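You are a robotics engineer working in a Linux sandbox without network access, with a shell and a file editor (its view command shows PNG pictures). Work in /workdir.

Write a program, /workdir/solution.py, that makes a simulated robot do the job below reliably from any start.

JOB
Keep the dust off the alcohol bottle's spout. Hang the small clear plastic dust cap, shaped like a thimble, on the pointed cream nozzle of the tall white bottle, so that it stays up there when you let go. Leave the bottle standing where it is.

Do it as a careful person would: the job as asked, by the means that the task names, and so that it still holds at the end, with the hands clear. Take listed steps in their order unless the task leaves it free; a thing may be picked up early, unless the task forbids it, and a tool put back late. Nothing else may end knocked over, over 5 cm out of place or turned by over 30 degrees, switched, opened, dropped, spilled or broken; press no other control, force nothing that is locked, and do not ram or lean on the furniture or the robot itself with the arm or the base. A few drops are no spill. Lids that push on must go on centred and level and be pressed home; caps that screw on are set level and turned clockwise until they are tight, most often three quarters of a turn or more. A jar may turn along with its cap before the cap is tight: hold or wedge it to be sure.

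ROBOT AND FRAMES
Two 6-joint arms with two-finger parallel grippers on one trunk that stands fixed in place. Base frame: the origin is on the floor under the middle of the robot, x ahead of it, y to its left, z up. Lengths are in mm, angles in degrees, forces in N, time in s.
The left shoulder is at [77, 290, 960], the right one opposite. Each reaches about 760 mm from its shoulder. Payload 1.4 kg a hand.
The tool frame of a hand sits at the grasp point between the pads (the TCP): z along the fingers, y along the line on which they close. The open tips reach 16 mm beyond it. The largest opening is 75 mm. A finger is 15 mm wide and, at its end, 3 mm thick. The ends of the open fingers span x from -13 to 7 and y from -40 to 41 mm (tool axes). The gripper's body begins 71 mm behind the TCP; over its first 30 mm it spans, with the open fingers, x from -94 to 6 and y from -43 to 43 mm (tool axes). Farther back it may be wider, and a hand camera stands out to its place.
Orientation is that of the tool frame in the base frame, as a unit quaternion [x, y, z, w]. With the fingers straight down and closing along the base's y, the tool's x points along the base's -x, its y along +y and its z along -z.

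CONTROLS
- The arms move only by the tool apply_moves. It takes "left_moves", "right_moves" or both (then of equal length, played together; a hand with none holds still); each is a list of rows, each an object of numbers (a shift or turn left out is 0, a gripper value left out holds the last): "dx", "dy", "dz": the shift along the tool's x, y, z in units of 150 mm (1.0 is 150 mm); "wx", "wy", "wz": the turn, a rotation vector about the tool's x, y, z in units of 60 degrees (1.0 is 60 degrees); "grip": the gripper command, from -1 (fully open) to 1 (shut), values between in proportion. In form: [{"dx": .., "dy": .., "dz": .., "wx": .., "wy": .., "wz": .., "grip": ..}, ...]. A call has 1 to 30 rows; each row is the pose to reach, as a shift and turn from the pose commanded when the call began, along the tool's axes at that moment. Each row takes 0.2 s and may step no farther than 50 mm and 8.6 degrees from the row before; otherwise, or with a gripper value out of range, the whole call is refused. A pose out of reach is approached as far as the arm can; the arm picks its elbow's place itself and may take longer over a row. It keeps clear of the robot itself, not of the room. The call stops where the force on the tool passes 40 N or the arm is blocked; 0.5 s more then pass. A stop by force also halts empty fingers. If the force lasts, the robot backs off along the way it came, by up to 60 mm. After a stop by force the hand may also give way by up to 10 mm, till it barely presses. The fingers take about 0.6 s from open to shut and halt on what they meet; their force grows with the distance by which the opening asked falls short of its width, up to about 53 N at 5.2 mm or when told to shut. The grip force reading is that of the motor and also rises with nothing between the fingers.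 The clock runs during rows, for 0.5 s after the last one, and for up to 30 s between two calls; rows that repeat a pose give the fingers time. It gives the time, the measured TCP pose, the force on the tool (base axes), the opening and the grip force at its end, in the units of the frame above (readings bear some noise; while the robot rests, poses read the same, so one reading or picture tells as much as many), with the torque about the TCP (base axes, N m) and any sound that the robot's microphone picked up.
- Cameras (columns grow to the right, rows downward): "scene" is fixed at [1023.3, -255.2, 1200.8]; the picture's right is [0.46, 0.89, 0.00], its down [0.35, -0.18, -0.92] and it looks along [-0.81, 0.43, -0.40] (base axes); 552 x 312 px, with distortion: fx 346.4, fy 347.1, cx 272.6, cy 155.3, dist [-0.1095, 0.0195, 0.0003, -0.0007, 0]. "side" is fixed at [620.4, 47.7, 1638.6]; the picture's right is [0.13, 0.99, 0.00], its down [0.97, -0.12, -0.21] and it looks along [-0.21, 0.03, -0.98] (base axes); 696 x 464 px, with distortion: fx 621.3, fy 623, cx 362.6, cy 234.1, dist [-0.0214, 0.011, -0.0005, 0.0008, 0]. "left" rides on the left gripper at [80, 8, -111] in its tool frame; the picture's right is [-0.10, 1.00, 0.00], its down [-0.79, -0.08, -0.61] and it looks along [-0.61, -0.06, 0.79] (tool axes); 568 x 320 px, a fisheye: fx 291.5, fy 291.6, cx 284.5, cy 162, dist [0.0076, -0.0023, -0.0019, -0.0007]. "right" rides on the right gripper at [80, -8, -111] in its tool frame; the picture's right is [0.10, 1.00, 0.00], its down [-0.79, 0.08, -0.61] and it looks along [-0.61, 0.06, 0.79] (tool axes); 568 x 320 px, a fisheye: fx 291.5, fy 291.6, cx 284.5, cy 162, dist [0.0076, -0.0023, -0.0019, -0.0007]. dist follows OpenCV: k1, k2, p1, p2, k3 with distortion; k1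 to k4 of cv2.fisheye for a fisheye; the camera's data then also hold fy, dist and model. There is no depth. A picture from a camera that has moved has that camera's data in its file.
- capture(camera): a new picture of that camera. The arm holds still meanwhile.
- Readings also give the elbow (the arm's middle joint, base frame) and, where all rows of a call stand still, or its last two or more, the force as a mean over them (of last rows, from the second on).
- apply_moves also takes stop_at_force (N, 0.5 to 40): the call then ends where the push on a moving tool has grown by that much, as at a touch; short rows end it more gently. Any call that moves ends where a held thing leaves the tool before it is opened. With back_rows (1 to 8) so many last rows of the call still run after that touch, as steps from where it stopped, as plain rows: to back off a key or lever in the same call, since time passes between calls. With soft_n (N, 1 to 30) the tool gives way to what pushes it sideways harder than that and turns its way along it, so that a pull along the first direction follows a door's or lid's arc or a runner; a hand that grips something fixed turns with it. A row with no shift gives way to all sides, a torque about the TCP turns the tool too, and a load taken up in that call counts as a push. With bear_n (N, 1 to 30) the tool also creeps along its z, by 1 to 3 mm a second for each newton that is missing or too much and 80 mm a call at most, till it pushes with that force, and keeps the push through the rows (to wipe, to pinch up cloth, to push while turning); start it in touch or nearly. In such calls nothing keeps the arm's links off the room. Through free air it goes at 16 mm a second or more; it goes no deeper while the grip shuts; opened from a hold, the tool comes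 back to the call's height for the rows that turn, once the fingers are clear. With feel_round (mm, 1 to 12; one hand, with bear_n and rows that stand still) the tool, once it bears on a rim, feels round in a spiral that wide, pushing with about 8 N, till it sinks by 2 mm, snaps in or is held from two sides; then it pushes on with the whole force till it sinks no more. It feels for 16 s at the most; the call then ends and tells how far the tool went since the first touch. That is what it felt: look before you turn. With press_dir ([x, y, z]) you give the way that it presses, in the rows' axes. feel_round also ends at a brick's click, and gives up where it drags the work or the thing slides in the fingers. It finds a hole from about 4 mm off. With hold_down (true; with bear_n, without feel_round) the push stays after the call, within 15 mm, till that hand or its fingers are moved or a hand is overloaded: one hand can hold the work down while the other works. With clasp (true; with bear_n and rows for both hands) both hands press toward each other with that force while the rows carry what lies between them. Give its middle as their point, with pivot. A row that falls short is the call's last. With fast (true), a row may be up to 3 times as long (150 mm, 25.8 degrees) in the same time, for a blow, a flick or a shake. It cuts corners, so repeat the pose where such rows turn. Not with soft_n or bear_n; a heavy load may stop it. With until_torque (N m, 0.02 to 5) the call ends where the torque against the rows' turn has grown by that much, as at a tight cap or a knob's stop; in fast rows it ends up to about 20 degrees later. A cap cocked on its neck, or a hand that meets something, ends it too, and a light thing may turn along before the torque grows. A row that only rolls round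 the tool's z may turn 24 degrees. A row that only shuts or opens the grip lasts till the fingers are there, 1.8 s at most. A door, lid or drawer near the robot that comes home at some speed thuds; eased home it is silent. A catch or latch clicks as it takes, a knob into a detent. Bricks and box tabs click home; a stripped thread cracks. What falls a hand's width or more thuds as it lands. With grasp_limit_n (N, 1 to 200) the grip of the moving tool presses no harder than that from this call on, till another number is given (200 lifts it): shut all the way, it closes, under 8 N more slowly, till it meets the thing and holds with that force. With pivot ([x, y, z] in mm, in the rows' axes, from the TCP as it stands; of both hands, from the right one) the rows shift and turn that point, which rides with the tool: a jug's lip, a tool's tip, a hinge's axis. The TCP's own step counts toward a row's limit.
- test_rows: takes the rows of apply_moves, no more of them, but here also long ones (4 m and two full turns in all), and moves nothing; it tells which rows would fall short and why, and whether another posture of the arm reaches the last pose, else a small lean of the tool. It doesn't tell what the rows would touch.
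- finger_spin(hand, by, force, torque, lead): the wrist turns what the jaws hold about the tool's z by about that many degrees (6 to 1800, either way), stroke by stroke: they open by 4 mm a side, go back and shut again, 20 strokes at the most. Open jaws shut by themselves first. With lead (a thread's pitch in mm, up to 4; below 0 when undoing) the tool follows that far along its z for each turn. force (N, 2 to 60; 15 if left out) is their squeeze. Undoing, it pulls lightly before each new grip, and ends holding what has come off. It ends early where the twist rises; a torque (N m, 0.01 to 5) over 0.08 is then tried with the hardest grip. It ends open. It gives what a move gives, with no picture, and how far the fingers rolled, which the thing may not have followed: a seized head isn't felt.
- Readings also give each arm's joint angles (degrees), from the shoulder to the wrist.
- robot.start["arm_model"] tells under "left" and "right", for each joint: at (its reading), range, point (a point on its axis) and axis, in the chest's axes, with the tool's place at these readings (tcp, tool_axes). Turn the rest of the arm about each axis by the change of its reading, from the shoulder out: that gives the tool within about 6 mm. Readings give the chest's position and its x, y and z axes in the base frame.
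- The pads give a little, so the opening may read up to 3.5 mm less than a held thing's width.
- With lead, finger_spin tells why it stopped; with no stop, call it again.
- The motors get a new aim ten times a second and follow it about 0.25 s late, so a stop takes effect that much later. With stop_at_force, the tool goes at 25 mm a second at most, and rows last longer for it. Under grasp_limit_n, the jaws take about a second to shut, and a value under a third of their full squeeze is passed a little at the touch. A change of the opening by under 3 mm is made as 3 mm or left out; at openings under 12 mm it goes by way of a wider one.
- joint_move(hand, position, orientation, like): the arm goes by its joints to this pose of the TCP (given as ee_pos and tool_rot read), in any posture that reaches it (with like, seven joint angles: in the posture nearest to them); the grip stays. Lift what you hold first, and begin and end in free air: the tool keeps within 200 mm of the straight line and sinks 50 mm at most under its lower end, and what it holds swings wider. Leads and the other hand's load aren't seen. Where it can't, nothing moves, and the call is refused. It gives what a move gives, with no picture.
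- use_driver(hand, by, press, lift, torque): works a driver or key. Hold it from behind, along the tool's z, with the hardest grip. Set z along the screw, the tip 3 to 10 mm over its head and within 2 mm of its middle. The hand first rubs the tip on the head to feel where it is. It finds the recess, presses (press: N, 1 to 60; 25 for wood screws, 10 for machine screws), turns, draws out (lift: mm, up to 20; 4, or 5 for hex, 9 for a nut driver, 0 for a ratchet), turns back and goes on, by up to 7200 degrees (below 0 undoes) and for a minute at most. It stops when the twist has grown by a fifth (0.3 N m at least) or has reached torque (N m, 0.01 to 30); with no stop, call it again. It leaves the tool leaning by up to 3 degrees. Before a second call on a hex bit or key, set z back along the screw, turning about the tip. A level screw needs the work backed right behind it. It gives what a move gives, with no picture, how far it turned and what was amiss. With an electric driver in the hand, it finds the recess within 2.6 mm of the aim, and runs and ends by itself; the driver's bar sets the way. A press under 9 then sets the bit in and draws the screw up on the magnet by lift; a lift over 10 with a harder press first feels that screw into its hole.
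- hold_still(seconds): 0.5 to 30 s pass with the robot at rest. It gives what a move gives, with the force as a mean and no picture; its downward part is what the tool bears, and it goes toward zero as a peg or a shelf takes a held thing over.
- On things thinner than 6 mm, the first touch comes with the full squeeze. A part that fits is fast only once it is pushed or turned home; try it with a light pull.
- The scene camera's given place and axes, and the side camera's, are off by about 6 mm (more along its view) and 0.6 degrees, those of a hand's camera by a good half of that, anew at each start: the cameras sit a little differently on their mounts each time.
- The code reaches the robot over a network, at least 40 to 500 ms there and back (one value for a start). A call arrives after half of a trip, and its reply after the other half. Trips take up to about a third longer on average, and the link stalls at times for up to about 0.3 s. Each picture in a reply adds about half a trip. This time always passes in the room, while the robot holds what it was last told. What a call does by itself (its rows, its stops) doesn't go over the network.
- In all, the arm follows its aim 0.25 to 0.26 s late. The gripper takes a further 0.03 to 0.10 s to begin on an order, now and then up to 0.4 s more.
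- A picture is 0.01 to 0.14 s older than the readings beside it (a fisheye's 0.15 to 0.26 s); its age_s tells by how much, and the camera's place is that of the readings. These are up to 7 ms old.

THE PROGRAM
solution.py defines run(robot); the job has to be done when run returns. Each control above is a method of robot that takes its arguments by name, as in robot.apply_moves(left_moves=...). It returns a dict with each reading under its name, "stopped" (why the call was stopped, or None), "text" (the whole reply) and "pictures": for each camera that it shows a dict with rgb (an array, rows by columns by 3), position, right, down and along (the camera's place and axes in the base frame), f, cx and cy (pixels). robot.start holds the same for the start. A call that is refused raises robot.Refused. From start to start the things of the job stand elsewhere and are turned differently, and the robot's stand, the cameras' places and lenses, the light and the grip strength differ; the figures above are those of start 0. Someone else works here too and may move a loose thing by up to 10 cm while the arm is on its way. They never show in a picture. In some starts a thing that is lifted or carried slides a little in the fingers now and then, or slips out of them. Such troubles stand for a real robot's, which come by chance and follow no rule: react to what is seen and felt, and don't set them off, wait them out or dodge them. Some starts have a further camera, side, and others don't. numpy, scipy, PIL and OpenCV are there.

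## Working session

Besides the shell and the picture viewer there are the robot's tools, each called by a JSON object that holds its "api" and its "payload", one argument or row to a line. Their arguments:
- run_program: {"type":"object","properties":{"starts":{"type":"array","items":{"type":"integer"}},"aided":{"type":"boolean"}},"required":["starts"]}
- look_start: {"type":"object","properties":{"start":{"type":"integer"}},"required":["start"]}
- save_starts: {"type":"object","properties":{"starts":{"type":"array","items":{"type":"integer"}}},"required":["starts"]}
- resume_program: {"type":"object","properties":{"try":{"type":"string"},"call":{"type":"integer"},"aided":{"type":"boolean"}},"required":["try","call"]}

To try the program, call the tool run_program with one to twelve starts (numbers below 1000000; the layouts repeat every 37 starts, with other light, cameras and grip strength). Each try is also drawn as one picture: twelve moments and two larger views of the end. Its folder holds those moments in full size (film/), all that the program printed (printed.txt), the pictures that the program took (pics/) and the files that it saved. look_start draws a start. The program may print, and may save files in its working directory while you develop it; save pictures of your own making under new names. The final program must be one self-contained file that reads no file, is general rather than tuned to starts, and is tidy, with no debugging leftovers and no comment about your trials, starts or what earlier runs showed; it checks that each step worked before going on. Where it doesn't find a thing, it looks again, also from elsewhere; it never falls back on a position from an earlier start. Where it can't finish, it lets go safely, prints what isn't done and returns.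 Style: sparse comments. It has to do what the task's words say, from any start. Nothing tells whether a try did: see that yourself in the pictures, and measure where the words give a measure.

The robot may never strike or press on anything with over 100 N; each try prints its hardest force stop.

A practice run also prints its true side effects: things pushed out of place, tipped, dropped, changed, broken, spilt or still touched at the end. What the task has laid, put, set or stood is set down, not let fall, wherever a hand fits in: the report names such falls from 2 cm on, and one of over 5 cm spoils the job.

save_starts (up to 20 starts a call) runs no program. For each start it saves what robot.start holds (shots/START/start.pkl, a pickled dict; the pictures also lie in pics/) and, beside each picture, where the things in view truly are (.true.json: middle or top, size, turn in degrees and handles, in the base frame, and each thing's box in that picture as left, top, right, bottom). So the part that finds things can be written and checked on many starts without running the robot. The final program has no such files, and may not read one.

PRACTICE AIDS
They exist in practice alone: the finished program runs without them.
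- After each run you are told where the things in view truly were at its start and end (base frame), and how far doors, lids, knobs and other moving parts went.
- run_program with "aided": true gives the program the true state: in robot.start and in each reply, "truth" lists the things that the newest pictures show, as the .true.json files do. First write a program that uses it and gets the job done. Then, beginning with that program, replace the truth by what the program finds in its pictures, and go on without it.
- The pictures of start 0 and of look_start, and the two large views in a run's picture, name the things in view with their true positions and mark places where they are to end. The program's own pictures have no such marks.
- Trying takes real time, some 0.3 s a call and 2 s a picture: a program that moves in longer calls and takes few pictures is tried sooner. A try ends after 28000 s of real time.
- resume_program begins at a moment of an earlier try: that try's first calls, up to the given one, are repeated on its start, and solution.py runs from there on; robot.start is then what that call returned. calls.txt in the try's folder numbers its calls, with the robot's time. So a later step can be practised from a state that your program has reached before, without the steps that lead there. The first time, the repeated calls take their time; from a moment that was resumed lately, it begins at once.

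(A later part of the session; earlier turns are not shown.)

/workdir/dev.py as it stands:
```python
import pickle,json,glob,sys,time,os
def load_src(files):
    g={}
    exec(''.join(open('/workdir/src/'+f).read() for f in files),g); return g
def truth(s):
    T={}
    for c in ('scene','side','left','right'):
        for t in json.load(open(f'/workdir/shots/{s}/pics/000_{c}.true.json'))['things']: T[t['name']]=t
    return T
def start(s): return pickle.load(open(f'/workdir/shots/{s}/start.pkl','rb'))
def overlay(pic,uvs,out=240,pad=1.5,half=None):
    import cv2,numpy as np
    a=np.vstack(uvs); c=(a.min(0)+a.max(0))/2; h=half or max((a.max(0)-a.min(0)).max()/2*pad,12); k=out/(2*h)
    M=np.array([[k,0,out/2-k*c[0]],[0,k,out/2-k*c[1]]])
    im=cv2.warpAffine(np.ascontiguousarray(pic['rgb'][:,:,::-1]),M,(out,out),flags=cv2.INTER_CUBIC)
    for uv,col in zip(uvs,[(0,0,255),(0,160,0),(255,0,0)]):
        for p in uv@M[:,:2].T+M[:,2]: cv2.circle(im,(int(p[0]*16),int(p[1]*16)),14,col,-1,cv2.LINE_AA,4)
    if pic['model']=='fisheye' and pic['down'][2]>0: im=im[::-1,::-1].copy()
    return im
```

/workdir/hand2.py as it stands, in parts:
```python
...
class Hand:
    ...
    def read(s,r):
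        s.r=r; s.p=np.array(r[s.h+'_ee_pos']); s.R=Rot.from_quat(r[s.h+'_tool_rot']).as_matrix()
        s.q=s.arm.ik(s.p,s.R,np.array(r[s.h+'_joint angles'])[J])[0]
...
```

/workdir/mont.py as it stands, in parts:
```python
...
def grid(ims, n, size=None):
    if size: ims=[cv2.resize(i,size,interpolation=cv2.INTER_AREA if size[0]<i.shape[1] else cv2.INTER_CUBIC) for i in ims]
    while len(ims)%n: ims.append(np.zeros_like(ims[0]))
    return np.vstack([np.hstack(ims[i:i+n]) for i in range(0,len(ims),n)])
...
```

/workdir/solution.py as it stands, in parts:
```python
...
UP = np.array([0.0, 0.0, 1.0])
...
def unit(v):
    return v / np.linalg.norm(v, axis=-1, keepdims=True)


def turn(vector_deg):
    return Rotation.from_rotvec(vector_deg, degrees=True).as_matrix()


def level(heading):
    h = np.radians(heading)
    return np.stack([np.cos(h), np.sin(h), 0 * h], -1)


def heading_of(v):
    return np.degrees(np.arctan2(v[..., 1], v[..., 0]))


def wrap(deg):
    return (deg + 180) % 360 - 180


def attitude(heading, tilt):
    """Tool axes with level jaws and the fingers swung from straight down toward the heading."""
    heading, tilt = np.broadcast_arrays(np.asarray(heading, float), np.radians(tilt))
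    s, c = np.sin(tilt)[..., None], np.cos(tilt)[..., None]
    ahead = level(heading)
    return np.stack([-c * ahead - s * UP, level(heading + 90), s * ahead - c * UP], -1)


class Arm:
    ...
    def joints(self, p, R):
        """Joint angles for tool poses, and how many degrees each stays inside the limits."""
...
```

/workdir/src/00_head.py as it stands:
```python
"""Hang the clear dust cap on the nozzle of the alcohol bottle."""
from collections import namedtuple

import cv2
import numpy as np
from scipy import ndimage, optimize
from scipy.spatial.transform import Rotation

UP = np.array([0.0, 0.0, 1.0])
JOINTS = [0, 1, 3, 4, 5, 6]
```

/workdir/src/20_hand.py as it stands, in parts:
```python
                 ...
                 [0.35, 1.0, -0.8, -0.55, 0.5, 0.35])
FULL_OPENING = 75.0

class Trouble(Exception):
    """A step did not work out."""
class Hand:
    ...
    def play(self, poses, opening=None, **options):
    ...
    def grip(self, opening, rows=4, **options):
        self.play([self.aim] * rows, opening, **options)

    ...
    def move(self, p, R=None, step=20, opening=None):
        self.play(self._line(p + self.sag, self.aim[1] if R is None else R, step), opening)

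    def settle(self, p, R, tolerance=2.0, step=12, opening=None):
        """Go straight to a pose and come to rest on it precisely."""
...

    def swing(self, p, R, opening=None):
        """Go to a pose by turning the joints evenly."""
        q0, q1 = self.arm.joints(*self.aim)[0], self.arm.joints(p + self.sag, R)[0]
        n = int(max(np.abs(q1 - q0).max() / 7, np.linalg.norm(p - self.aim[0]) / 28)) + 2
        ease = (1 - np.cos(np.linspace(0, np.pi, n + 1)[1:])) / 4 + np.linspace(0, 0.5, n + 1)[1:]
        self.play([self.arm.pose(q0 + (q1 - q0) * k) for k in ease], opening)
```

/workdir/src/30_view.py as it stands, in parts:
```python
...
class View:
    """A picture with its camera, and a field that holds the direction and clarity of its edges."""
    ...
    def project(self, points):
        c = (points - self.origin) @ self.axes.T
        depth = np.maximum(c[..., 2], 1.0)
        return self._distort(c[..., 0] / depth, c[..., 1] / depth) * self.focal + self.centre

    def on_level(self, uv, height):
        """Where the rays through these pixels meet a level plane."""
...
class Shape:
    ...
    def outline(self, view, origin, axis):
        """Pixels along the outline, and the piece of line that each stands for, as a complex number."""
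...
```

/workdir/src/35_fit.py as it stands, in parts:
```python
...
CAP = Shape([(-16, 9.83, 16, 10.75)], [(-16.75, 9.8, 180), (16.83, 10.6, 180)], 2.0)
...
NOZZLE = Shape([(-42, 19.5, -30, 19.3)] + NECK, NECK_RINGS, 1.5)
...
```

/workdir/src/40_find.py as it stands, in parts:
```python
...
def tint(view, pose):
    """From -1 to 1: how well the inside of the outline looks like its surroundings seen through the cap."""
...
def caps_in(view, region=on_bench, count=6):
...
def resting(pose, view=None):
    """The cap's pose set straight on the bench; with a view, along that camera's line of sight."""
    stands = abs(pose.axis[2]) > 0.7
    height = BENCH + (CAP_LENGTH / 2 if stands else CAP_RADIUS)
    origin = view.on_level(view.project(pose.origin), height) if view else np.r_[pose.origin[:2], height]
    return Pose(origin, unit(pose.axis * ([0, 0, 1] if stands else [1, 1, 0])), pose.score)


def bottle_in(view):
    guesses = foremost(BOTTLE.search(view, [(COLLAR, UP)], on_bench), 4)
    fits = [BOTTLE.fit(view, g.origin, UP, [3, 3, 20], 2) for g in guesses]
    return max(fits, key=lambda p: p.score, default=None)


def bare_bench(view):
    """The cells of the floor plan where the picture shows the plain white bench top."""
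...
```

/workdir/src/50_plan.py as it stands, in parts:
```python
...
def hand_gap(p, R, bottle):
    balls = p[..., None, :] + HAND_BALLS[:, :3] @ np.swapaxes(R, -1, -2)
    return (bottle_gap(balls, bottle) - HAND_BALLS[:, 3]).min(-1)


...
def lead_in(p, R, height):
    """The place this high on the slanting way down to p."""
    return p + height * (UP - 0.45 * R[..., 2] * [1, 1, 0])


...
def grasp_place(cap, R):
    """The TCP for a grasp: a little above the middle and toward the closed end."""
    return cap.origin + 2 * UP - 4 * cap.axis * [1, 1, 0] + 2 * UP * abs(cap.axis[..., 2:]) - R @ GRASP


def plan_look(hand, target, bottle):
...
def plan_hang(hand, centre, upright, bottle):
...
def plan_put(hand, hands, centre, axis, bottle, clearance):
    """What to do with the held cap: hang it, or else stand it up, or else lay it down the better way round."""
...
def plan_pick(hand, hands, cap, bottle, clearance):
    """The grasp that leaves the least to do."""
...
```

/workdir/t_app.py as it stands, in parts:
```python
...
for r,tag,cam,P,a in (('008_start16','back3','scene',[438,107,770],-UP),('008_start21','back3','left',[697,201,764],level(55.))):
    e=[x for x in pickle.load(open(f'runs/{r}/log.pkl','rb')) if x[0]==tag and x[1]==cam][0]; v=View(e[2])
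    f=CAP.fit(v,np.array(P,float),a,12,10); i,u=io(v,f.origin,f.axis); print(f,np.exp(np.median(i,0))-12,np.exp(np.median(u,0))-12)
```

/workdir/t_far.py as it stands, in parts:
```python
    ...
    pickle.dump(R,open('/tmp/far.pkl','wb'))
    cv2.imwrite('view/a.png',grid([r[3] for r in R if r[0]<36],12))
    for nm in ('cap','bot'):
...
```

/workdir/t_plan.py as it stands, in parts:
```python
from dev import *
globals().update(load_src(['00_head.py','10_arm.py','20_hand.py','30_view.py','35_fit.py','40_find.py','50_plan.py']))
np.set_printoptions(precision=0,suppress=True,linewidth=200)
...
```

```bash
cd /workdir && python - <<'E'
s=open('src/20_hand.py').read()
a=s.index('    def swing(')
s=s[:a]+'''    def arc(self, start, goal):
        """The poses on the way between two others when the joints turn evenly."""
        q0, q1 = self.arm.joints(*start)[0], self.arm.joints(*goal)[0]
        n = int(max(np.abs(q1 - q0).max() / 7, np.linalg.norm(goal[0] - start[0]) / 28)) + 2
        steps = np.arange(1, n + 1) / n
        return [self.arm.pose(q0 + (q1 - q0) * k) for k in (1 - np.cos(np.pi * steps)) / 4 + steps / 2]

    def raised(self, p, R, height):
        """The pose brought up to a height, and drawn in as far as the reach demands."""
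        inward = unit((self.arm.base - p) * [1, 1, 0])
        places = np.r_[p[:2], max(p[2], height)] + np.arange(0, 200, 10)[:, None] * inward
        return places[np.argmax(np.minimum(self.arm.joints(places, R)[1], 4))], R
'''
s=s.replace('FULL_OPENING = 75.0','FULL_OPENING, OPENING = 75.0, 48.0')
open('src/20_hand.py','w').write(s)
E
cat > src/60_job.py <<'E'


# ---------------------------------------------------------------- the job

class Job:
    def __init__(self, robot):
        self.robot = robot
        self.hands = [Hand(robot, side) for side in ("right", "left")]
        self.hand = self.hands[0]
        self.cameras = [name for name in ("side", "scene") if name in robot.start["pictures"]]
        self.bare = np.zeros(FLOOR_PLAN.shape[:2], bool)
        self.bottle = None  # the middle of the collar's top
        self.cap = None  # the cap's pose on the bench
        self.held = None  # the cap's pose in the tool frame
        self.rejected = []
        self.maybe_hung = False
        self.misses = 0

    def view(self, camera=None):
        camera = camera or self.hand.side
        return View(self.robot.capture(camera=camera)["pictures"][camera])

    # ---- getting about

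    def route(self, hand, goal):
        """Straight on where that keeps clear of the bottle and the bench, else over the top."""
        def lowest(p, R):
            return (p[2] + HAND_BALLS[:, :3] @ R[2] - HAND_BALLS[:, 3]).min()

        def gap(p, R):
            return np.inf if self.bottle is None else hand_gap(p - DROOP, R, self.bottle)

        up, over = hand.raised(*hand.aim, COLLAR + 100), hand.raised(*goal, COLLAR + 100)
        room = min(45, gap(*hand.aim) - 3, gap(*goal) - 3)
        floor = min(BENCH + 70, lowest(*hand.aim) - 5, lowest(*goal) - 5)
        for stops in ([], [over], [up], [up, over]):
            stops = [hand.aim, *stops, goal]
            path = [pose for a, b in zip(stops, stops[1:]) for pose in hand.arc(a, b)]
            if all(gap(*pose) >= room and lowest(*pose) >= floor for pose in path):
                break
        return path

    def park(self, hand):
        outward = np.sign(hand.arm.base[1]) * 15.0
        p = hand.arm.base + 250 * level(outward) + (BENCH + 280) * UP
        if np.linalg.norm(hand.aim[0] - p) > 20:
            hand.play(self.route(hand, (p, attitude(outward, 10))))

    def travel(self, hand, p, R):
        for other in self.hands:
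            if other is not hand:
                self.park(other)
        self.hand = hand
        hand.play(self.route(hand, (p + hand.sag, R)), None if self.held else OPENING)

    # ---- looking for things

    def surveys(self):
        """Views of the whole bench from the hands."""
        for hand, heading in zip(self.hands * 2, (35.0, -20.0, 5.0, -45.0)):
            if hand is self.hand or not self.held:
                self.travel(hand, hand.arm.base + 300 * level(heading) + (BENCH + 250) * UP, attitude(heading, 30))
                yield self.view()

    def spot_bottle(self, view):
        pose = bottle_in(view)
        if pose and pose.score > 0.66:
            foot = view.on_level(view.project(pose.origin - 109 * pose.axis), COLLAR - 109)
            self.bottle = np.r_[(pose.origin[:2] + foot[:2]) / 2, COLLAR]
            return True
        return False

    def find_bottle(self, insist=False):
        """Refresh the bottle's place; an arm may hide it from the fixed cameras, so the last place can stand."""
        if any(self.spot_bottle(self.view(name)) for name in self.cameras):
            return
        if (insist or self.bottle is None) and not any(self.spot_bottle(view) for view in self.surveys()):
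            raise Trouble("the bottle is not to be seen")

    def inspect(self, place):
        """Look at a place from close by; keeps the cap's pose if it is thereabouts."""
        plans = [plan_look(hand, place, self.bottle) for hand in self.hands]
        again = any(np.linalg.norm(place - old) < 40 for old in self.rejected)
        plan = max(plans, key=lambda plan: plan.merit + 0.4 * ((plan.hand is self.hand) != again))
        if plan.merit > 0:
            self.travel(plan.hand, plan.p, plan.R)
            view = self.view()
            self.bare |= bare_bench(view)
            caps = caps_in(view, lambda p: np.linalg.norm(p - place, axis=-1) < 160)
            if caps and caps[0].score > 0.95:
                self.cap = resting(caps[0])
                return True
        self.rejected.append(place)
        return False

    def try_sightings(self, views, count):
        sightings = []
        for view in views:
            self.bare |= bare_bench(view)
            sightings += [resting(pose, view) for pose in caps_in(view)]
        sightings = [pose._replace(score=pose.score - 0.25 * sum(
            np.linalg.norm(pose.origin - old) < 40 for old in self.rejected)) for pose in sightings]
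        for _ in range(count):
            best = max(sightings, key=lambda pose: pose.score, default=None)
            if best is None or best.score < 0.6:
                break
            if self.inspect(best.origin):
                return True
            sightings = [pose for pose in sightings if np.linalg.norm(pose.origin - best.origin) > 50]
        return False

    def find_cap(self):
        for hand in self.hands:
            if hand.p[2] < COLLAR + 110:
                self.park(hand)
        if not (self.try_sightings([self.view(name) for name in self.cameras], 2)
                or self.try_sightings(list(self.surveys()), 3)):
            raise Trouble("the cap is not to be seen")

    # ---- handling the cap

    def clearance(self):
        return 5 * ndimage.distance_transform_edt(ndimage.binary_closing(self.bare, iterations=3))

    def track(self, cap):
        pose = CAP.fit(self.view(), cap.origin, cap.axis, [5, 5, 5], 4)
        if pose.score < 0.55:
            raise Trouble("lost sight of the cap")
        return pose

    def pick(self):
        """Take the cap, unless it turns out to lie otherwise than thought."""
        known, self.cap = self.cap, None
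        self.bare |= np.linalg.norm(FLOOR_PLAN - known.origin, axis=-1) < 42
        plans = [plan_pick(hand, self.hands, known, self.bottle, self.clearance()) for hand in self.hands]
        merit, hand, p, R = max(plans, key=lambda plan: plan.merit + 0.1 * (plan.hand is self.hand))
        if merit < 0:
            raise Trouble("the cap is out of reach")
        self.travel(hand, lead_in(p, R, 75), R)
        caps = caps_in(self.view(), lambda q: np.linalg.norm(q - known.origin, axis=-1) < 110, 3)
        if not caps or caps[0].score < 0.85:
            raise Trouble("the cap is not where it was")
        cap = caps[0]
        if cap.axis @ known.axis < 0.94 or np.linalg.norm(resting(cap).origin - known.origin) > 30:
            self.cap = resting(cap)
            return
        for height in (26, 0, 0):
            aligned = turn(np.clip(np.degrees(np.cross(known.axis, cap.axis)), -12, 12) * 0.8) @ R
            if hand.arm.joints(grasp_place(cap, aligned), aligned)[1] < 4:
                aligned = R
            hand.settle(lead_in(grasp_place(cap, aligned), aligned, height), aligned)
            cap = self.track(cap)
            if np.linalg.norm(grasp_place(cap, hand.R) - hand.p) < 3.5:
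                break
        self.held = Pose((cap.origin - hand.p) @ hand.R * [1, 0, 1], unit(cap.axis @ hand.R * [1, 0, 1]), 0)
        hand.grip(0, 6, grasp_limit_n=12)
        self.check_grip()
        hand.move(lead_in(hand.p, hand.R, 55))
        self.check_grip()

    def check_grip(self):
        if not 15 < self.hand.width < 25:
            raise Trouble("the cap is not in the hand")

    def see_held(self, view):
        """Where the held cap is now; it may have slid in the fingers."""
        self.check_grip()
        hand = self.hand
        origin, axis = hand.p + hand.R @ self.held.origin, hand.R @ self.held.axis
        pose = CAP.fit(view, origin, axis, [2, 1, 0.5], 1.5)
        slid = CAP.fit(view, origin, axis, [1.5, 7, 6], 10)
        if slid.score > max(pose.score + 0.1, 0.6):
            pose = slid
        if pose.score > 0.5:
            self.held = Pose((pose.origin - hand.p) @ hand.R, pose.axis @ hand.R, pose.score)
            return pose
        return Pose(origin, axis, pose.score)

    def let_go(self, away):
        hand = self.hand
        hand.play([(hand.p + hand.sag, hand.aim[1])] * 2)
        self.held = None
        hand.grip(OPENING)
        hand.move(hand.p + away, step=12)

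    def set_down(self, plan):
        hand = self.hand
        self.travel(hand, plan.p + 65 * UP, plan.R)
        hand.settle(plan.p + 30 * UP, plan.R)
        self.check_grip()
        hand.move(plan.p + 4 * UP, step=4)
        for depth in (4, 12, 20):
            before = hand.p[2]
            hand.move(plan.p - depth * UP, step=4)
            if before - hand.p[2] < 3:
                break
        self.cap = resting(Pose(hand.p + hand.R @ self.held.origin, hand.R @ self.held.axis, 0))
        self.let_go(45 * UP - 25 * hand.R[:, 2])

    def see_nozzle(self, view, origin, axis, shift):
        pose = NOZZLE.fit(view, origin, axis, shift, 4)
        if pose.score < 0.55:
            raise Trouble("lost sight of the nozzle")
        return pose

    def face_nozzle(self, hand, R, mouth):
        """Stand off the nozzle and find it in the hand's camera."""
        back = unit(-R[:, 2] * [1, 1, 0])
        for insist in (False, True):
            self.travel(hand, self.bottle + 75 * back + 58 * UP - R @ mouth, R)
            view = self.view()
            pose = max((NOZZLE.fit(view, self.bottle + DROOP, UP, shift, 4) for shift in ([9, 9, 14], [22, 12, 30])),
                       key=lambda pose: pose.score)
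            if pose.score > 0.62:
                self.bottle = np.r_[pose.origin[:2], COLLAR]
                return view, pose
            if not insist:
                self.find_bottle(insist=True)
        raise Trouble("the nozzle is not where it was")

    def hang(self, R):
        hand = self.hand
        back = unit(-R[:, 2] * [1, 1, 0])

        def mouth():
            return self.held.origin + CAP_LENGTH / 2 * self.held.axis

        def measure():
            """The nozzle, and the offset of the cap's mouth from its axis and above the collar."""
            view = self.view()
            self.see_held(view)
            pose = self.see_nozzle(view, nozzle.origin, nozzle.axis, [4, 4, 5])
            offset = hand.p + hand.R @ mouth() - pose.origin
            return pose, offset - (offset @ up) * up, offset @ up

        self.maybe_hung = True
        view, nozzle = self.face_nozzle(hand, R, mouth())
        self.see_held(view)
        if (R @ self.held.axis)[2] > -0.92:
            raise Trouble("the cap has turned in the fingers")
        up = unit(UP + nozzle.axis)
        bias = back * (0, 4, -4)[self.misses % 3]
        hand.settle(nozzle.origin + (NOZZLE_LENGTH + 15) * up + 22 * back - R @ mouth(), R)
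        nozzle, aside, height = measure()
        for _ in range(4):
            hand.settle(nozzle.origin + (NOZZLE_LENGTH + 9) * up + bias - R @ mouth(), R)
            nozzle, aside, height = measure()
            if np.linalg.norm(aside - bias) < 2.8:
                break
        else:
            raise Trouble("the cap does not come to rest over the nozzle")
        for _ in range(5):
            before = height
            hand.move(hand.aim[0] - hand.sag - np.clip(height + 2, 8, 21) * up, step=3)
            nozzle, aside, height = measure()
            if height < 4 or before - height < 3 or np.linalg.norm(aside) > 11:
                break
        if height > 12 or np.linalg.norm(aside) > 11:
            self.misses += 1
            raise Trouble("the cap did not go onto the nozzle")
        self.let_go(45 * back + 14 * UP)

    def is_hung(self):
        plan = max((plan_hang(hand, GRASP, 45, self.bottle) for hand in self.hands),
                   key=lambda plan: plan.merit + (plan.hand is self.hand))
        view, nozzle = self.face_nozzle(plan.hand, plan.R, GRASP + 25 * (-UP @ plan.R))
        cap = CAP.fit(view, nozzle.origin + CAP_LENGTH / 2 * nozzle.axis, -nozzle.axis, [1.2, 0.8, 1.2], 3)
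        return cap.score + 0.5 * tint(view, cap) > 0.55

    def step(self):
        """Take the job one step further; tells whether it is done."""
        self.find_bottle()
        if self.held:
            self.see_held(self.view())
            step, plan = plan_put(self.hand, self.hands, *self.held[:2], self.bottle, self.clearance())
            if plan.merit < 0:
                raise Trouble("there is no place within reach for the cap")
            if step == HANG:
                self.hang(plan.R)
            else:
                self.set_down(plan)
        elif self.maybe_hung:
            if self.is_hung():
                return True
            self.maybe_hung = False
        elif self.cap:
            self.pick()
        else:
            self.find_cap()
        return False

    def recover(self):
        hand = self.hand
        if not 15 < hand.width < 25:
            self.held = None
        if not self.held:
            hand.grip(OPENING)
        if hand.p[2] < COLLAR + 100:
            hand.move(hand.raised(hand.p + 55 * UP, hand.aim[1], 0)[0], step=10)


def run(robot):
    job = Job(robot)
    for _ in range(30):
        try:
            if job.step():
                print("The cap is on the nozzle.")
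                break
        except Trouble as trouble:
            print(f"Trying again: {trouble}.")
            job.recover()
    for hand in job.hands:
        job.park(hand)
E
cat > src/90_dev.py <<'E'


# ---- development wrapper
import pickle, traceback, time
np.set_printoptions(precision=1, suppress=True, linewidth=200)
LOG = []; OUT = None; STACK = []; TRUTH = {}; CLOCK = [0]
def say(*a): print('%5.0f' % CLOCK[0], '  ' * len(STACK), *a, file=OUT, flush=True)
def fmt(x):
    if isinstance(x, Pose): return f'Pose({x.origin} {x.axis.round(2).tolist()} {x.score:.2f})'
    if isinstance(x, Plan): return f'Plan({x.merit:.2f} {x.hand.side} {x.p} h{wrap(heading_of(x.R[:,1])-90):.0f} t{np.degrees(np.arctan2(-x.R[2,0],-x.R[2,2])):.0f})' if x.R is not None else 'noplan'
    if isinstance(x, (list, tuple)): return ' '.join(fmt(y) for y in x[:3])
    if isinstance(x, View): return 'view'
    return str(x)
def spy(owner, name, quiet=False):
    f = owner[name] if isinstance(owner, dict) else getattr(owner, name)
    def g(*a, **k):
        if not quiet: say(name, fmt([x for x in a if isinstance(x, (Plan,))])); 
        STACK.append(name)
        try: r = f(*a, **k)
        except Trouble as e:
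            if not getattr(e, 'told', 0): say('TROUBLE', e); e.told = 1
            raise
        finally: STACK.pop()
        if r is not None:
            say(name, '=', fmt(r))
            if LOG and name in ('track', 'see_held', 'see_nozzle', 'caps_in', 'face_nozzle', 'is_hung'):
                LOG[-1]['fits'].append((name, [tuple(x) for x in (r if isinstance(r, list) else [r] if isinstance(r, Pose) else r[1:] if isinstance(r, tuple) else [])]))
        return r
    owner.__setitem__(name, g) if isinstance(owner, dict) else setattr(owner, name, g)
for n in ('find_cap', 'inspect', 'pick', 'set_down', 'hang', 'is_hung', 'recover'): spy(Job, n)
for n in ('track', 'see_held', 'see_nozzle', 'face_nozzle'): spy(Job, n, True)
for n in ('caps_in', 'bottle_in'): spy(globals(), n, True)
class Tap:
    def __init__(s, r): s.r = r; s.last = r.start
    def __getattr__(s, k): return getattr(s.r, k)
    def apply_moves(s, **k):
        r = s.r.apply_moves(**k); s.last = r; CLOCK[0] = r.get('time_s', 0)
        odd = [l for l in r['text'].split('\n') if any(w in l for w in ('short', 'sound', 'thud', 'left the', 'stopped', 'heard', 'click'))]
        if odd: say('!!', ' | '.join(odd)[:300])
        return r
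    def capture(s, camera):
        r = s.r.capture(camera=camera); T = {t['name']: t for t in r.get('truth') or []}
        c, b = T.get('clear dust cap'), T.get('alcohol bottle cap')
        pose = {k: v for k, v in s.last.items() if k.startswith(camera + '_')}
        say(f'[{len(LOG)} {camera}]', pose.get(camera + '_ee_pos', ''), pose.get(camera + '_width', ''), 'T cap', c and (c['centre'], c['tilt'], c['yaw']), 'bot', b and b['centre'])
        LOG.append(dict(cam=camera, pic=r['pictures'][camera], cap=c, bot=b, stack=list(STACK), pose=pose, fits=[]))
        return r
run_plain = run
def run(robot):
    global OUT
    OUT = open('trace.txt', 'w')
    try: run_plain(Tap(robot))
    except Exception: traceback.print_exc(file=OUT); print('CRASH', traceback.format_exc()[-300:])
    pickle.dump(LOG, open('log.pkl', 'wb'))
E
cat > build.sh <<'E'
#!/bin/sh
cd /workdir && cat src/[0-6]*.py $* > solution.py && python -c "import ast;ast.parse(open('solution.py').read())" && wc -l solution.py
E
chmod +x build.sh; ./build.sh src/90_dev.py
```

```text
927 solution.py
```

{"api": "run_program", "payload": {
  "starts": [10,21],
  "aided": true
}}

```text
start 10: the program ran to its end; ended at 147 s after 72 calls; force stops 0; side effects: none; picture: runs/011_start10/film.png
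truly, at the start (base frame, mm): clear dust cap middle [537.0, -120.0, 761.0], turned -90.0 degrees; alcohol bottle cap middle [623.0, 30.0, 868.0], turned 174.0 degrees; stencil case middle [462.0, 150.0, 754.0], turned -90.0 degrees; grey screwdriver middle [479.0, 243.0, 761.0], turned 125.0 degrees; plastic pry pick middle [495.0, 150.0, 753.0], turned -90.0 degrees; flux syringe cap middle [479.0, 210.0, 762.0], turned 118.0 degrees; earpiece speaker middle [504.0, 198.0, 754.0], turned -89.0 degrees; flux syringe middle [512.0, 228.0, 762.0], turned 118.0 degrees; phone battery middle [567.0, 170.0, 760.0], turned -91.0 degrees; toothbrush middle [475.0, 317.0, 758.0], turned 129.0 degrees; opened phone middle [579.0, 168.0, 757.0], turned -91.0 degrees; alcohol bottle middle [623.0, 30.0, 806.0], turned 174.0 degrees; flex cable middle [583.0, 239.0, 755.0], turned -90.0 degrees; charging board middle [577.0, 264.0, 754.0], turned -90.0 degrees; steel spatula middle [558.0, 307.0, 755.0], turned 128.0 degrees; steel dipping dish middle [655.0, -110.0, 764.0], turned -90.0 degrees
truly, at the end (base frame, mm): clear dust cap middle [623.0, 29.0, 879.0], turned -161.0 degrees; alcohol bottle cap middle [623.0, 30.0, 868.0], turned 174.0 degrees; ring light thumbscrew middle [489.0, 607.0, 971.0], turned to -0.0 degrees (shut 0.0, open 360.0); zoom knob middle [472.0, 627.0, 997.0], turned to 0.0 degrees (shut 0.0, open 270.0); soldering iron middle [421.0, 505.0, 764.0], turned 180.0 degrees; toothbrush middle [475.0, 317.0, 758.0], turned 129.0 degrees; grey screwdriver middle [479.0, 243.0, 761.0], turned 125.0 degrees; phone main board middle [495.0, 462.0, 773.0], turned -64.0 degrees; used wick piece middle [501.0, 286.0, 753.0], turned -90.0 degrees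; board holder middle [510.0, 473.0, 769.0], turned -64.0 degrees; flux syringe cap middle [479.0, 210.0, 762.0], turned 118.0 degrees; microscope head middle [512.0, 650.0, 1048.0], slid to -0.0 (shut -20.0, open 20.0); solder wick spool middle [461.0, 555.0, 764.0], turned -90.0 degrees; flux syringe middle [512.0, 228.0, 762.0], turned 118.0 degrees; crumpled tissue middle [550.0, 340.0, 760.0]; soldering iron cord middle [441.0, 395.0, 687.0]
truly, parts that move: ring light thumbscrew turns from 0 (shut) to 360 (open) degrees: -0 at the start, -0 to -0 on the way, -0 at the end; microscope head slides from -20 (shut) to 20 (open) mm: -0 at the start, -0 to -0 on the way, -0 at the end; plate temperature dial turns from 0 (shut) to 270 (open) degrees: 0 at the start, 0 to 0 on the way, 0 at the end; preheating plate switch turns from 0 (shut) to 44 (open) degrees: -0 at the start, -0 to -0 on the way, -0 at the end; zoom knob turns from 0 (shut) to 270 (open) degrees: 0 at the start, 0 to 0 on the way, 0 at the end; tweezers arm turns from 0 (shut) to 3 (open) degrees: -0 at the start, -0 to -0 on the way, -0 at the end; holder jaw slides from -3 (shut) to 8 (open) mm: -0.1 at the start, -0.1 to -0.1 on the way, -0.1 at the end
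Trying again: the cap is not where it was.
The cap is on the nozzle.

start 21: the program ran to its end; ended at 154 s after 68 calls; force stops 0; side effects: none; picture: runs/011_start21/film.png
truly, at the start (base frame, mm): clear dust cap middle [637.0, -20.0, 761.0], turned -90.0 degrees; alcohol bottle cap middle [601.0, 130.0, 868.0], turned 169.0 degrees; alcohol bottle middle [601.0, 130.0, 806.0], turned 169.0 degrees; stencil case middle [562.0, 250.0, 754.0], turned -90.0 degrees; grey screwdriver middle [579.0, 343.0, 761.0], turned 125.0 degrees; plastic pry pick middle [595.0, 250.0, 753.0], turned -90.0 degrees; flux syringe cap middle [579.0, 310.0, 762.0], turned 118.0 degrees; earpiece speaker middle [604.0, 298.0, 754.0], turned -89.0 degrees; flux syringe middle [612.0, 328.0, 762.0], turned 118.0 degrees
truly, at the end (base frame, mm): clear dust cap middle [602.0, 130.0, 879.0], turned -163.0 degrees; alcohol bottle cap middle [601.0, 130.0, 868.0], turned 169.0 degrees; grey screwdriver middle [579.0, 343.0, 761.0], turned 125.0 degrees; toothbrush middle [575.0, 417.0, 758.0], turned 129.0 degrees; flux syringe cap middle [579.0, 310.0, 762.0], turned 118.0 degrees; stencil case middle [562.0, 250.0, 754.0], turned -90.0 degrees; used wick piece middle [601.0, 386.0, 753.0], turned -90.0 degrees; flux syringe middle [612.0, 328.0, 762.0], turned 118.0 degrees; earpiece speaker middle [604.0, 298.0, 754.0], turned -89.0 degrees; soldering iron middle [521.0, 605.0, 764.0], turned 180.0 degrees; plastic pry pick middle [595.0, 250.0, 753.0], turned -90.0 degrees; soldering iron cord middle [541.0, 495.0, 687.0]; phone main board middle [595.0, 562.0, 773.0], turned -64.0 degrees; alcohol bottle middle [601.0, 130.0, 806.0], turned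 169.0 degrees; crumpled tissue middle [650.0, 440.0, 760.0]; steel spatula middle [658.0, 407.0, 755.0], turned 128.0 degrees
truly, parts that move: plate temperature dial turns from 0 (shut) to 270 (open) degrees: 0 at the start, 0 to 0 on the way, 0 at the end; preheating plate switch turns from 0 (shut) to 44 (open) degrees: -0 at the start, -0 to -0 on the way, -0 at the end
The cap is on the nozzle.
```

```bash
cd /workdir && cut -c1-210 runs/011_start10/trace.txt
```

```text
    0  [0 side]   T cap ([537.0, -120.0, 761.0], 89, -90.0) bot [623.0, 30.0, 868.0]
    0  bottle_in = Pose([621.5  30.1 862.5] [0.01, 0.0, 1.0] 0.94)
    0  find_cap 
    0    [1 side]   T cap ([537.0, -120.0, 761.0], 89, -90.0) bot [623.0, 30.0, 868.0]
    0    [2 scene]   T cap ([537.0, -120.0, 761.0], 89, -90.0) bot [623.0, 30.0, 868.0]
    0    caps_in = Pose([ 533.9 -111.6  788.9] [1.0, 0.02, 0.08] 1.34) Pose([493.  149.9 776.6] [-0.06, 1.0, -0.01] 1.09) Pose([611.4 146.  818.4] [-0.99, 0.07, -0.16] 1.02)
    0    caps_in = Pose([ 508.4 -148.4  783.4] [-1.0, -0.03, -0.02] 1.10) Pose([ 775.1 -114.   753.3] [-0.55, 0.83, 0.12] 0.69) Pose([ 750.8 -214.4  762.9] [-0.61, 0.75, -0.23] 0.61)
    0    inspect 
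   12      [3 right] [517.9, -125.6, 857.8] 48.0 T cap ([537.0, -120.0, 761.0], 89, -90.0) bot [623.0, 30.0, 868.0]
   12      caps_in = Pose([ 530.8 -124.7  767.3] [1.0, -0.01, 0.02] 1.17) Pose([ 593.5 -115.5  783.2] [0.26, -0.96, 0.06] 0.75) Pose([ 650.7 -101.1  761.5] [0.25, -0.97, 0.01] 0.70)
   12    inspect = True
   12  [4 side]   T cap ([537.0, -120.0, 761.0], 89, -90.0) bot [623.0, 30.0, 868.0]
   12  bottle_in = Pose([622.1  29.4 857.3] [0.01, 0.0, 1.0] 1.00)
   12  pick 
   18    [5 right] [496.8, -125.9, 838.7] 48.0 T cap ([537.0, -120.0, 761.0], 89, -90.0) bot [623.0, 30.0, 868.0]
   18    caps_in = Pose([ 528.8 -120.1  761.4] [1.0, -0.0, 0.02] 1.09) Pose([666.6 -54.5 753.2] [-0.23, 0.97, 0.02] 0.55) Pose([638.7 -94.4 757.7] [-0.17, 0.98, 0.1] 0.36)
   23      [6 right] [511.4, -119.1, 795.9] 48.0 T cap ([537.0, -120.0, 761.0], 89, -90.0) bot [623.0, 30.0, 868.0]
   23    track = Pose([ 532.1 -120.2  757.8] [1.0, 0.0, 0.04] 1.01)
   27      [7 right] [520.9, -120.4, 764.0] 48.0 T cap ([537.0, -120.0, 761.0], 89, -90.0) bot [623.0, 30.0, 868.0]
   27    track = Pose([ 538.4 -119.9  756. ] [1.0, 0.01, 0.03] 0.89)
   31      [8 right] [529.4, -119.8, 764.6] 48.0 T cap ([537.0, -120.0, 761.0], 89, -90.0) bot [623.0, 30.0, 868.0]
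   31    track = Pose([ 530.4 -120.   757.7] [1.0, -0.01, 0.02] 0.92)
   36  [9 side]   T cap ([519.0, -121.0, 811.0], 89, -90.0) bot [623.0, 30.0, 868.0]
   36  bottle_in = Pose([622.4  29.1 855.5] [0.01, 0.0, 1.0] 1.01)
   36  [10 right] [510.4, -120.5, 814.2] 20.9 T cap ([519.0, -121.0, 811.0], 89, -90.0) bot [623.0, 30.0, 868.0]
   36  see_held = Pose([ 511.8 -121.3  808.3] [1.0, -0.01, 0.03] 0.68)
   36  set_down Plan(0.97 right [ 511.5 -135.6  768.9] h-82 t-38)
   55  [11 side]   T cap None bot None
   55  bottle_in = Pose([622.4  29.1 855.6] [0.01, 0.0, 1.0] 1.01)
   55  pick 
   62    [12 right] [484.2, -140.1, 856.8] 47.7 T cap None bot None
   62    caps_in = Pose([ 513.7 -131.4  769.5] [0.93, 0.38, -0.0] 0.77) Pose([ 590.8 -103.4  761.6] [0.96, 0.13, -0.26] 0.41)
   62    TROUBLE the cap is not where it was
   62  recover 
   66  [13 side]   T cap None bot None
   66  bottle_in = Pose([622.3  29.2 856. ] [0.01, 0.0, 1.0] 1.00)
   66  find_cap 
   71    [14 side]   T cap None bot None
   71    [15 scene]   T cap None bot None
   71    caps_in = Pose([ 509.7 -124.6  793.4] [-0.01, -0.01, -1.0] 1.11) Pose([493.  149.8 774.3] [-0.07, 1.0, -0.02] 1.07) Pose([613.  145.7 807.9] [-0.99, 0.07, -0.16] 0.99)
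   71    caps_in = Pose([ 493.8 -148.4  779.7] [0.08, 0.09, -0.99] 1.24) Pose([771.1  86.5 771.9] [-0.71, -0.66, 0.25] 0.68) Pose([ 775.  -114.1  753.2] [-0.55, 0.83, 0.12] 0.67)
   71    inspect 
   78      [16 right] [491.5, -139.9, 864.2] 47.7 T cap None bot None
   78      caps_in = Pose([ 505.7 -134.5  770.7] [-0.03, -0.0, -1.0] 1.26) Pose([ 577.5 -126.8  795. ] [0.25, -0.97, 0.06] 0.63) Pose([ 654.6 -108.4  759.3] [0.21, -0.98, 0.04] 0.52)
   78    inspect = True
   78  [17 side]   T cap None bot None
   78  bottle_in = Pose([621.8  29.6 858.4] [0.01, 0.0, 1.0] 1.00)
   78  pick 
   84    [18 right] [475.2, -145.8, 846.5] 47.7 T cap None bot None
   84    caps_in = Pose([ 506.4 -134.9  765.1] [-0.01, 0.0, -1.0] 1.23) Pose([546.6 -60.2 775. ] [0.99, 0.11, -0.04] 0.36)
   88      [19 right] [492.6, -140.9, 799.9] 47.7 T cap None bot None
   88    track = Pose([ 508.1 -135.2  763.9] [-0.01, 0.0, -1.0] 0.98)
   96      [20 right] [502.7, -136.5, 774.7] 47.7 T cap None bot None
   96    track = Pose([ 511.8 -133.6  761.9] [0.01, 0.01, -1.0] 0.81)
  106      [21 right] [507.2, -136.4, 771.4] 47.7 T cap None bot None
  106    track = Pose([ 511.8 -134.1  762.6] [0.07, 0.03, -1.0] 0.75)
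  111  [22 side]   T cap ([498.0, -139.0, 820.0], 180, -172.0) bot [623.0, 30.0, 868.0]
  111  bottle_in = Pose([622.2  29.3 856.8] [0.01, 0.0, 1.0] 1.01)
  111  [23 right] [492.9, -141.0, 824.6] 21.0 T cap ([498.0, -139.0, 819.0], 180, -172.0) bot [623.0, 30.0, 868.0]
  111  see_held = Pose([ 498.2 -139.9  815. ] [0.05, 0.02, -1.0] 0.80)
  111  hang 
  114      [24 right] [550.2, -12.2, 950.6] 21.0 T cap ([555.0, -9.0, 945.0], 179, -162.0) bot [623.0, 30.0, 868.0]
  114    face_nozzle = view Pose([624.9  32.3 856.3] [0.05, 0.01, 1.0] 0.94)
  114    see_held = Pose([555.4 -10.1 941.3] [0.05, 0.04, -1.0] 0.98)
  126    [25 right] [600.7, 18.2, 920.6] 21.0 T cap ([605.0, 22.0, 914.0], 179, -162.0) bot [623.0, 30.0, 868.0]
  126    see_held = Pose([606.   20.7 911.2] [0.0, 0.0, -1.0] 0.94)
  126    see_nozzle = Pose([625.   30.1 858.9] [0.04, 0.01, 1.0] 1.00)
  130    [26 right] [620.7, 28.5, 921.1] 21.0 T cap ([625.0, 33.0, 915.0], 179, -162.0) bot [623.0, 30.0, 868.0]
  130    see_held = Pose([626.2  31.1 911.4] [-0.01, 0.01, -1.0] 1.01)
  130    see_nozzle = Pose([624.1  29.5 859.5] [0.04, 0.01, 1.0] 0.81)
  133    [27 right] [619.4, 27.3, 898.2] 21.0 T cap ([623.0, 31.0, 890.0], 179, -162.0) bot [623.0, 30.0, 868.0]
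  133    see_held = Pose([624.9  30.2 888.8] [-0.02, -0.0, -1.0] 0.77)
  133    see_nozzle = Pose([624.2  29.3 858. ] [0.05, 0.02, 1.0] 1.02)
  135    [28 right] [619.0, 27.6, 886.5] 21.0 T cap ([624.0, 32.0, 880.0], 179, -162.0) bot [623.0, 31.0, 869.0]
  135    see_held = Pose([624.5  30.3 878.1] [-0.01, -0.0, -1.0] 0.85)
  135    see_nozzle = Pose([625.5  30.7 859.3] [0.08, 0.04, 1.0] 0.88)
  139  [29 side]   T cap ([623.0, 29.0, 879.0], 180, -161.0) bot [623.0, 30.0, 868.0]
  139  bottle_in = Pose([620.1  31.  859.9] [-0.01, 0.01, 1.0] 0.97)
  139  is_hung 
  142      [30 right] [555.4, -9.4, 947.3] 48.0 T cap ([623.0, 29.0, 879.0], 180, -161.0) bot [623.0, 30.0, 868.0]
  142    face_nozzle = view Pose([624.1  31.2 857.9] [0.04, 0.01, 1.0] 0.85)
  142  is_hung = True
```

```bash
cd /workdir && cat > sh2.py <<'E'
# usage: sh2.py [full] run:idx,idx run:idx ...
from dev import *
globals().update(load_src(['00_head.py','10_arm.py','30_view.py','35_fit.py','40_find.py']))
from mont import grid
args=sys.argv[1:]; full=args[0]=='full'; args=args[full:]
ims=[]
for a in args:
    r,ix=a.split(':'); L=pickle.load(open(f'runs/{r}/log.pkl','rb'))
    for i in map(int,ix.split(',')):
        e=L[i]; v=View(e['pic']); uv=[]
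        for name,fs in e['fits']:
            for f in fs[:1]: uv.append((NOZZLE if 'nozzle' in name else CAP).outline(v,f[0],f[1])[0])
        if full or not uv:
            im=cv2.resize(e['pic']['rgb'][:,:,::-1],(640,360)); k=np.array([640,360])/v.size
            for u in uv:
                for p in (u*k)[::3]: cv2.circle(im,(int(p[0]),int(p[1])),0,(0,0,255),-1)
            if v.fisheye and e['pic']['down'][2]>0: im=im[::-1,::-1].copy()
            if not full: im=cv2.resize(im,(320,320))
        else: im=overlay(e['pic'],uv,320,1.5)
        cv2.putText(im,f'{r[9:]}:{i}',(4,16),0,0.55,(0,0,255),2); ims.append(im)
cv2.imwrite('view/a.png',grid(ims,min(len(ims),3 if full else 6)))
E
python sh2.py full 011_start10:3,5,7,8,10,12,21,28,30; grep -c . runs/011_start21/trace.txt; grep -E "track|TROUBLE|Plan|!!" runs/011_start21/trace.txt
```

```text
64
   29    track = Pose([632.3 -19.  761.7] [1.0, 0.01, 0.06] 0.99)
   40    track = Pose([637.4 -19.5 759.6] [1.0, 0.01, 0.04] 0.84)
   51    track = Pose([629.6 -19.8 761.4] [1.0, 0.02, 0.04] 0.87)
   56  set_down Plan(0.87 right [571.4 -77.1 769.3] h-90 t-38)
  102    track = Pose([567.5 -72.6 786.1] [0.01, -0.08, -1.0] 1.11)
  106    track = Pose([568.8 -70.9 784.4] [0.01, -0.08, -1.0] 1.06)
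  113    track = Pose([569.2 -70.3 784.8] [0.01, -0.08, -1.0] 1.03)
```

View /workdir/view/a.png

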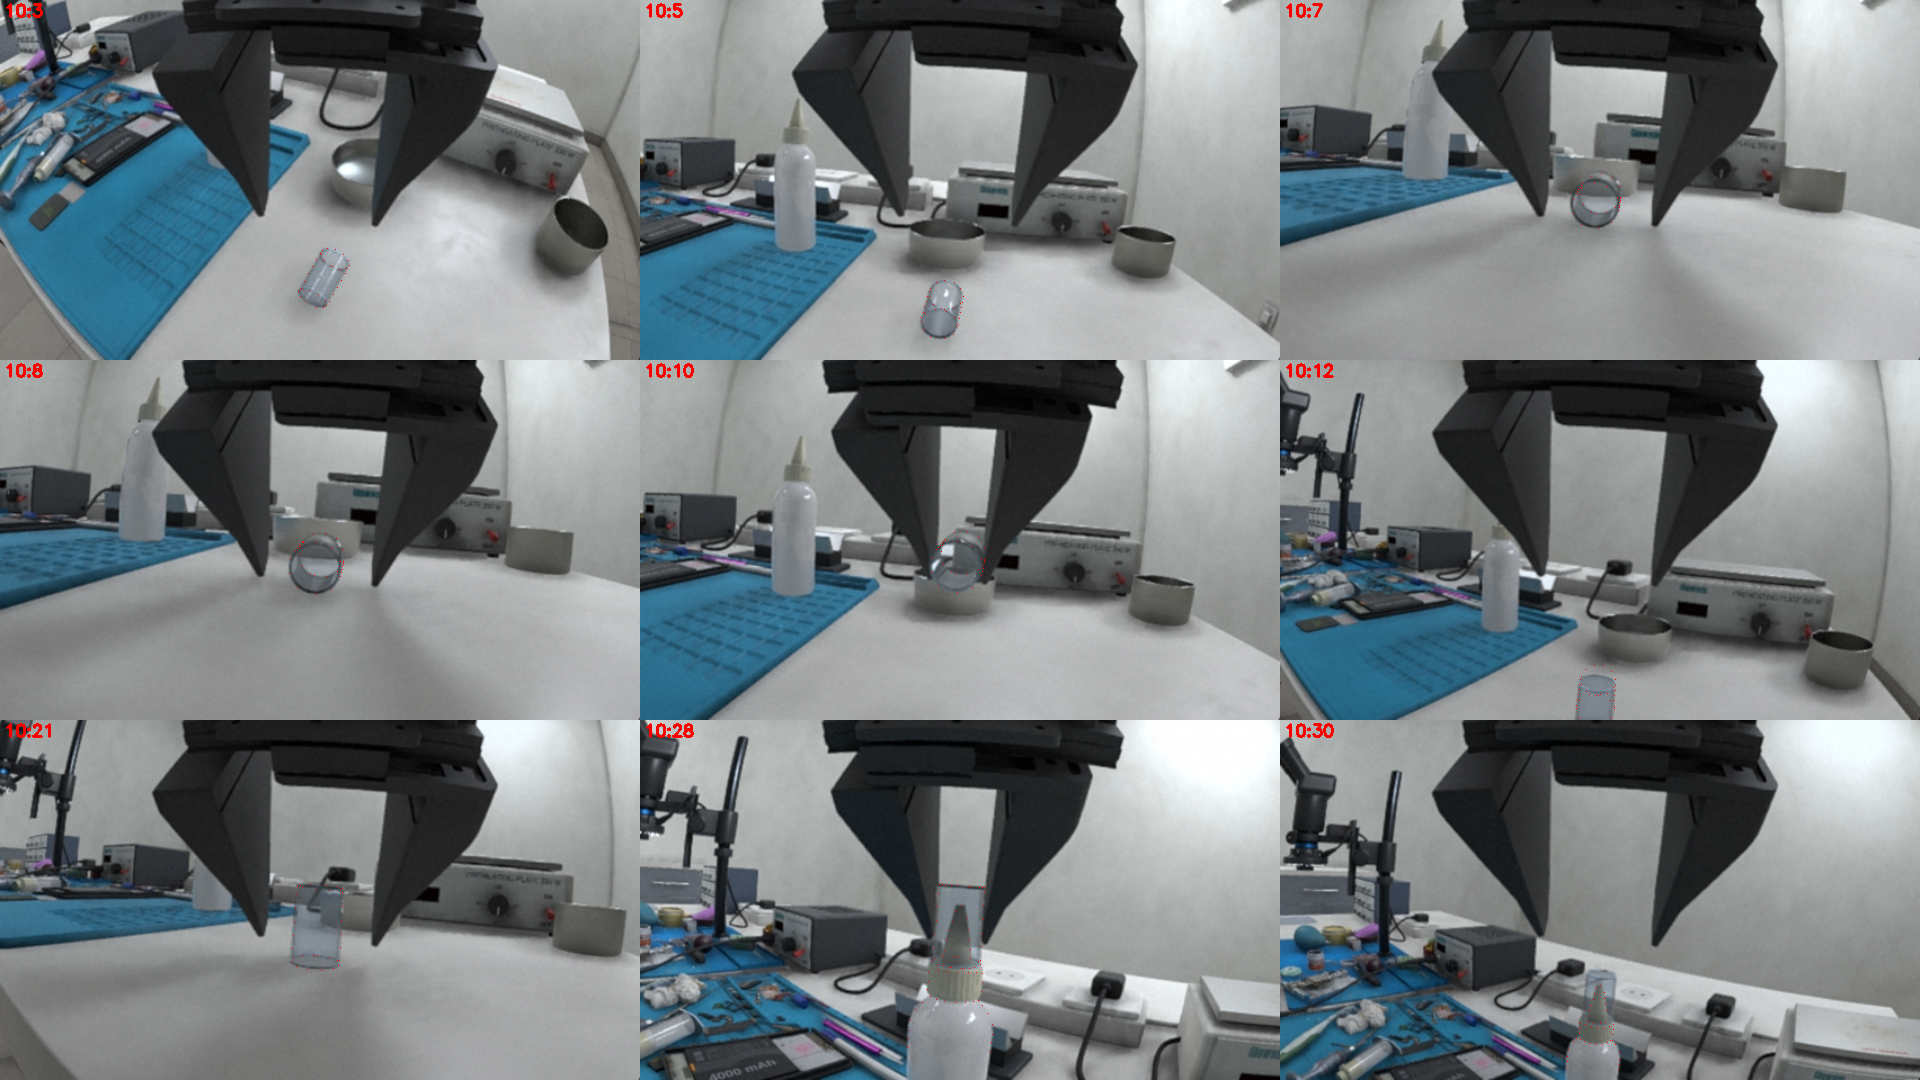

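```bash
cd /workdir && sed -i 's/return p + height \* (UP - 0.45 \* R\[..., 2\] \* \[1, 1, 0\])/return p + height * (UP - R[..., 2] * [1, 1, 0])/' src/50_plan.py && sed -i 's/self.travel(hand, lead_in(p, R, 75), R)/self.travel(hand, lead_in(p, R, 62), R)/; s/cap.axis, \[5, 5, 5\], 4)/cap.axis, [5, 5, 1.5], 4)/; s/for height in (26, 0, 0)/for height in (22, 0, 0)/' src/60_job.py && ./build.sh src/90_dev.py
cat > summ.py <<'E'
import sys,glob,re
for d in sorted(glob.glob(f'runs/{sys.argv[1]}_*'),key=lambda s:int(s.split('start')[1])):
    try: L=open(d+'/trace.txt').read().split('\n')
    except Exception: print(d,'no trace'); continue
    steps=''.join({'find_cap':'F','inspect':'i','pick':'P','set_down':'S','hang':'H','is_hung':'V','recover':'!'}.get(l.split()[1],'') for l in L if len(l.split())>1 and '=' not in l)
    tr=[l.strip()[:150] for l in L if 'TROUBLE' in l or '!!' in l or 'Error' in l]
    print(d[5:],steps,L[-2][:5],*tr,sep=' | ')
E
```

```text
927 solution.py
```

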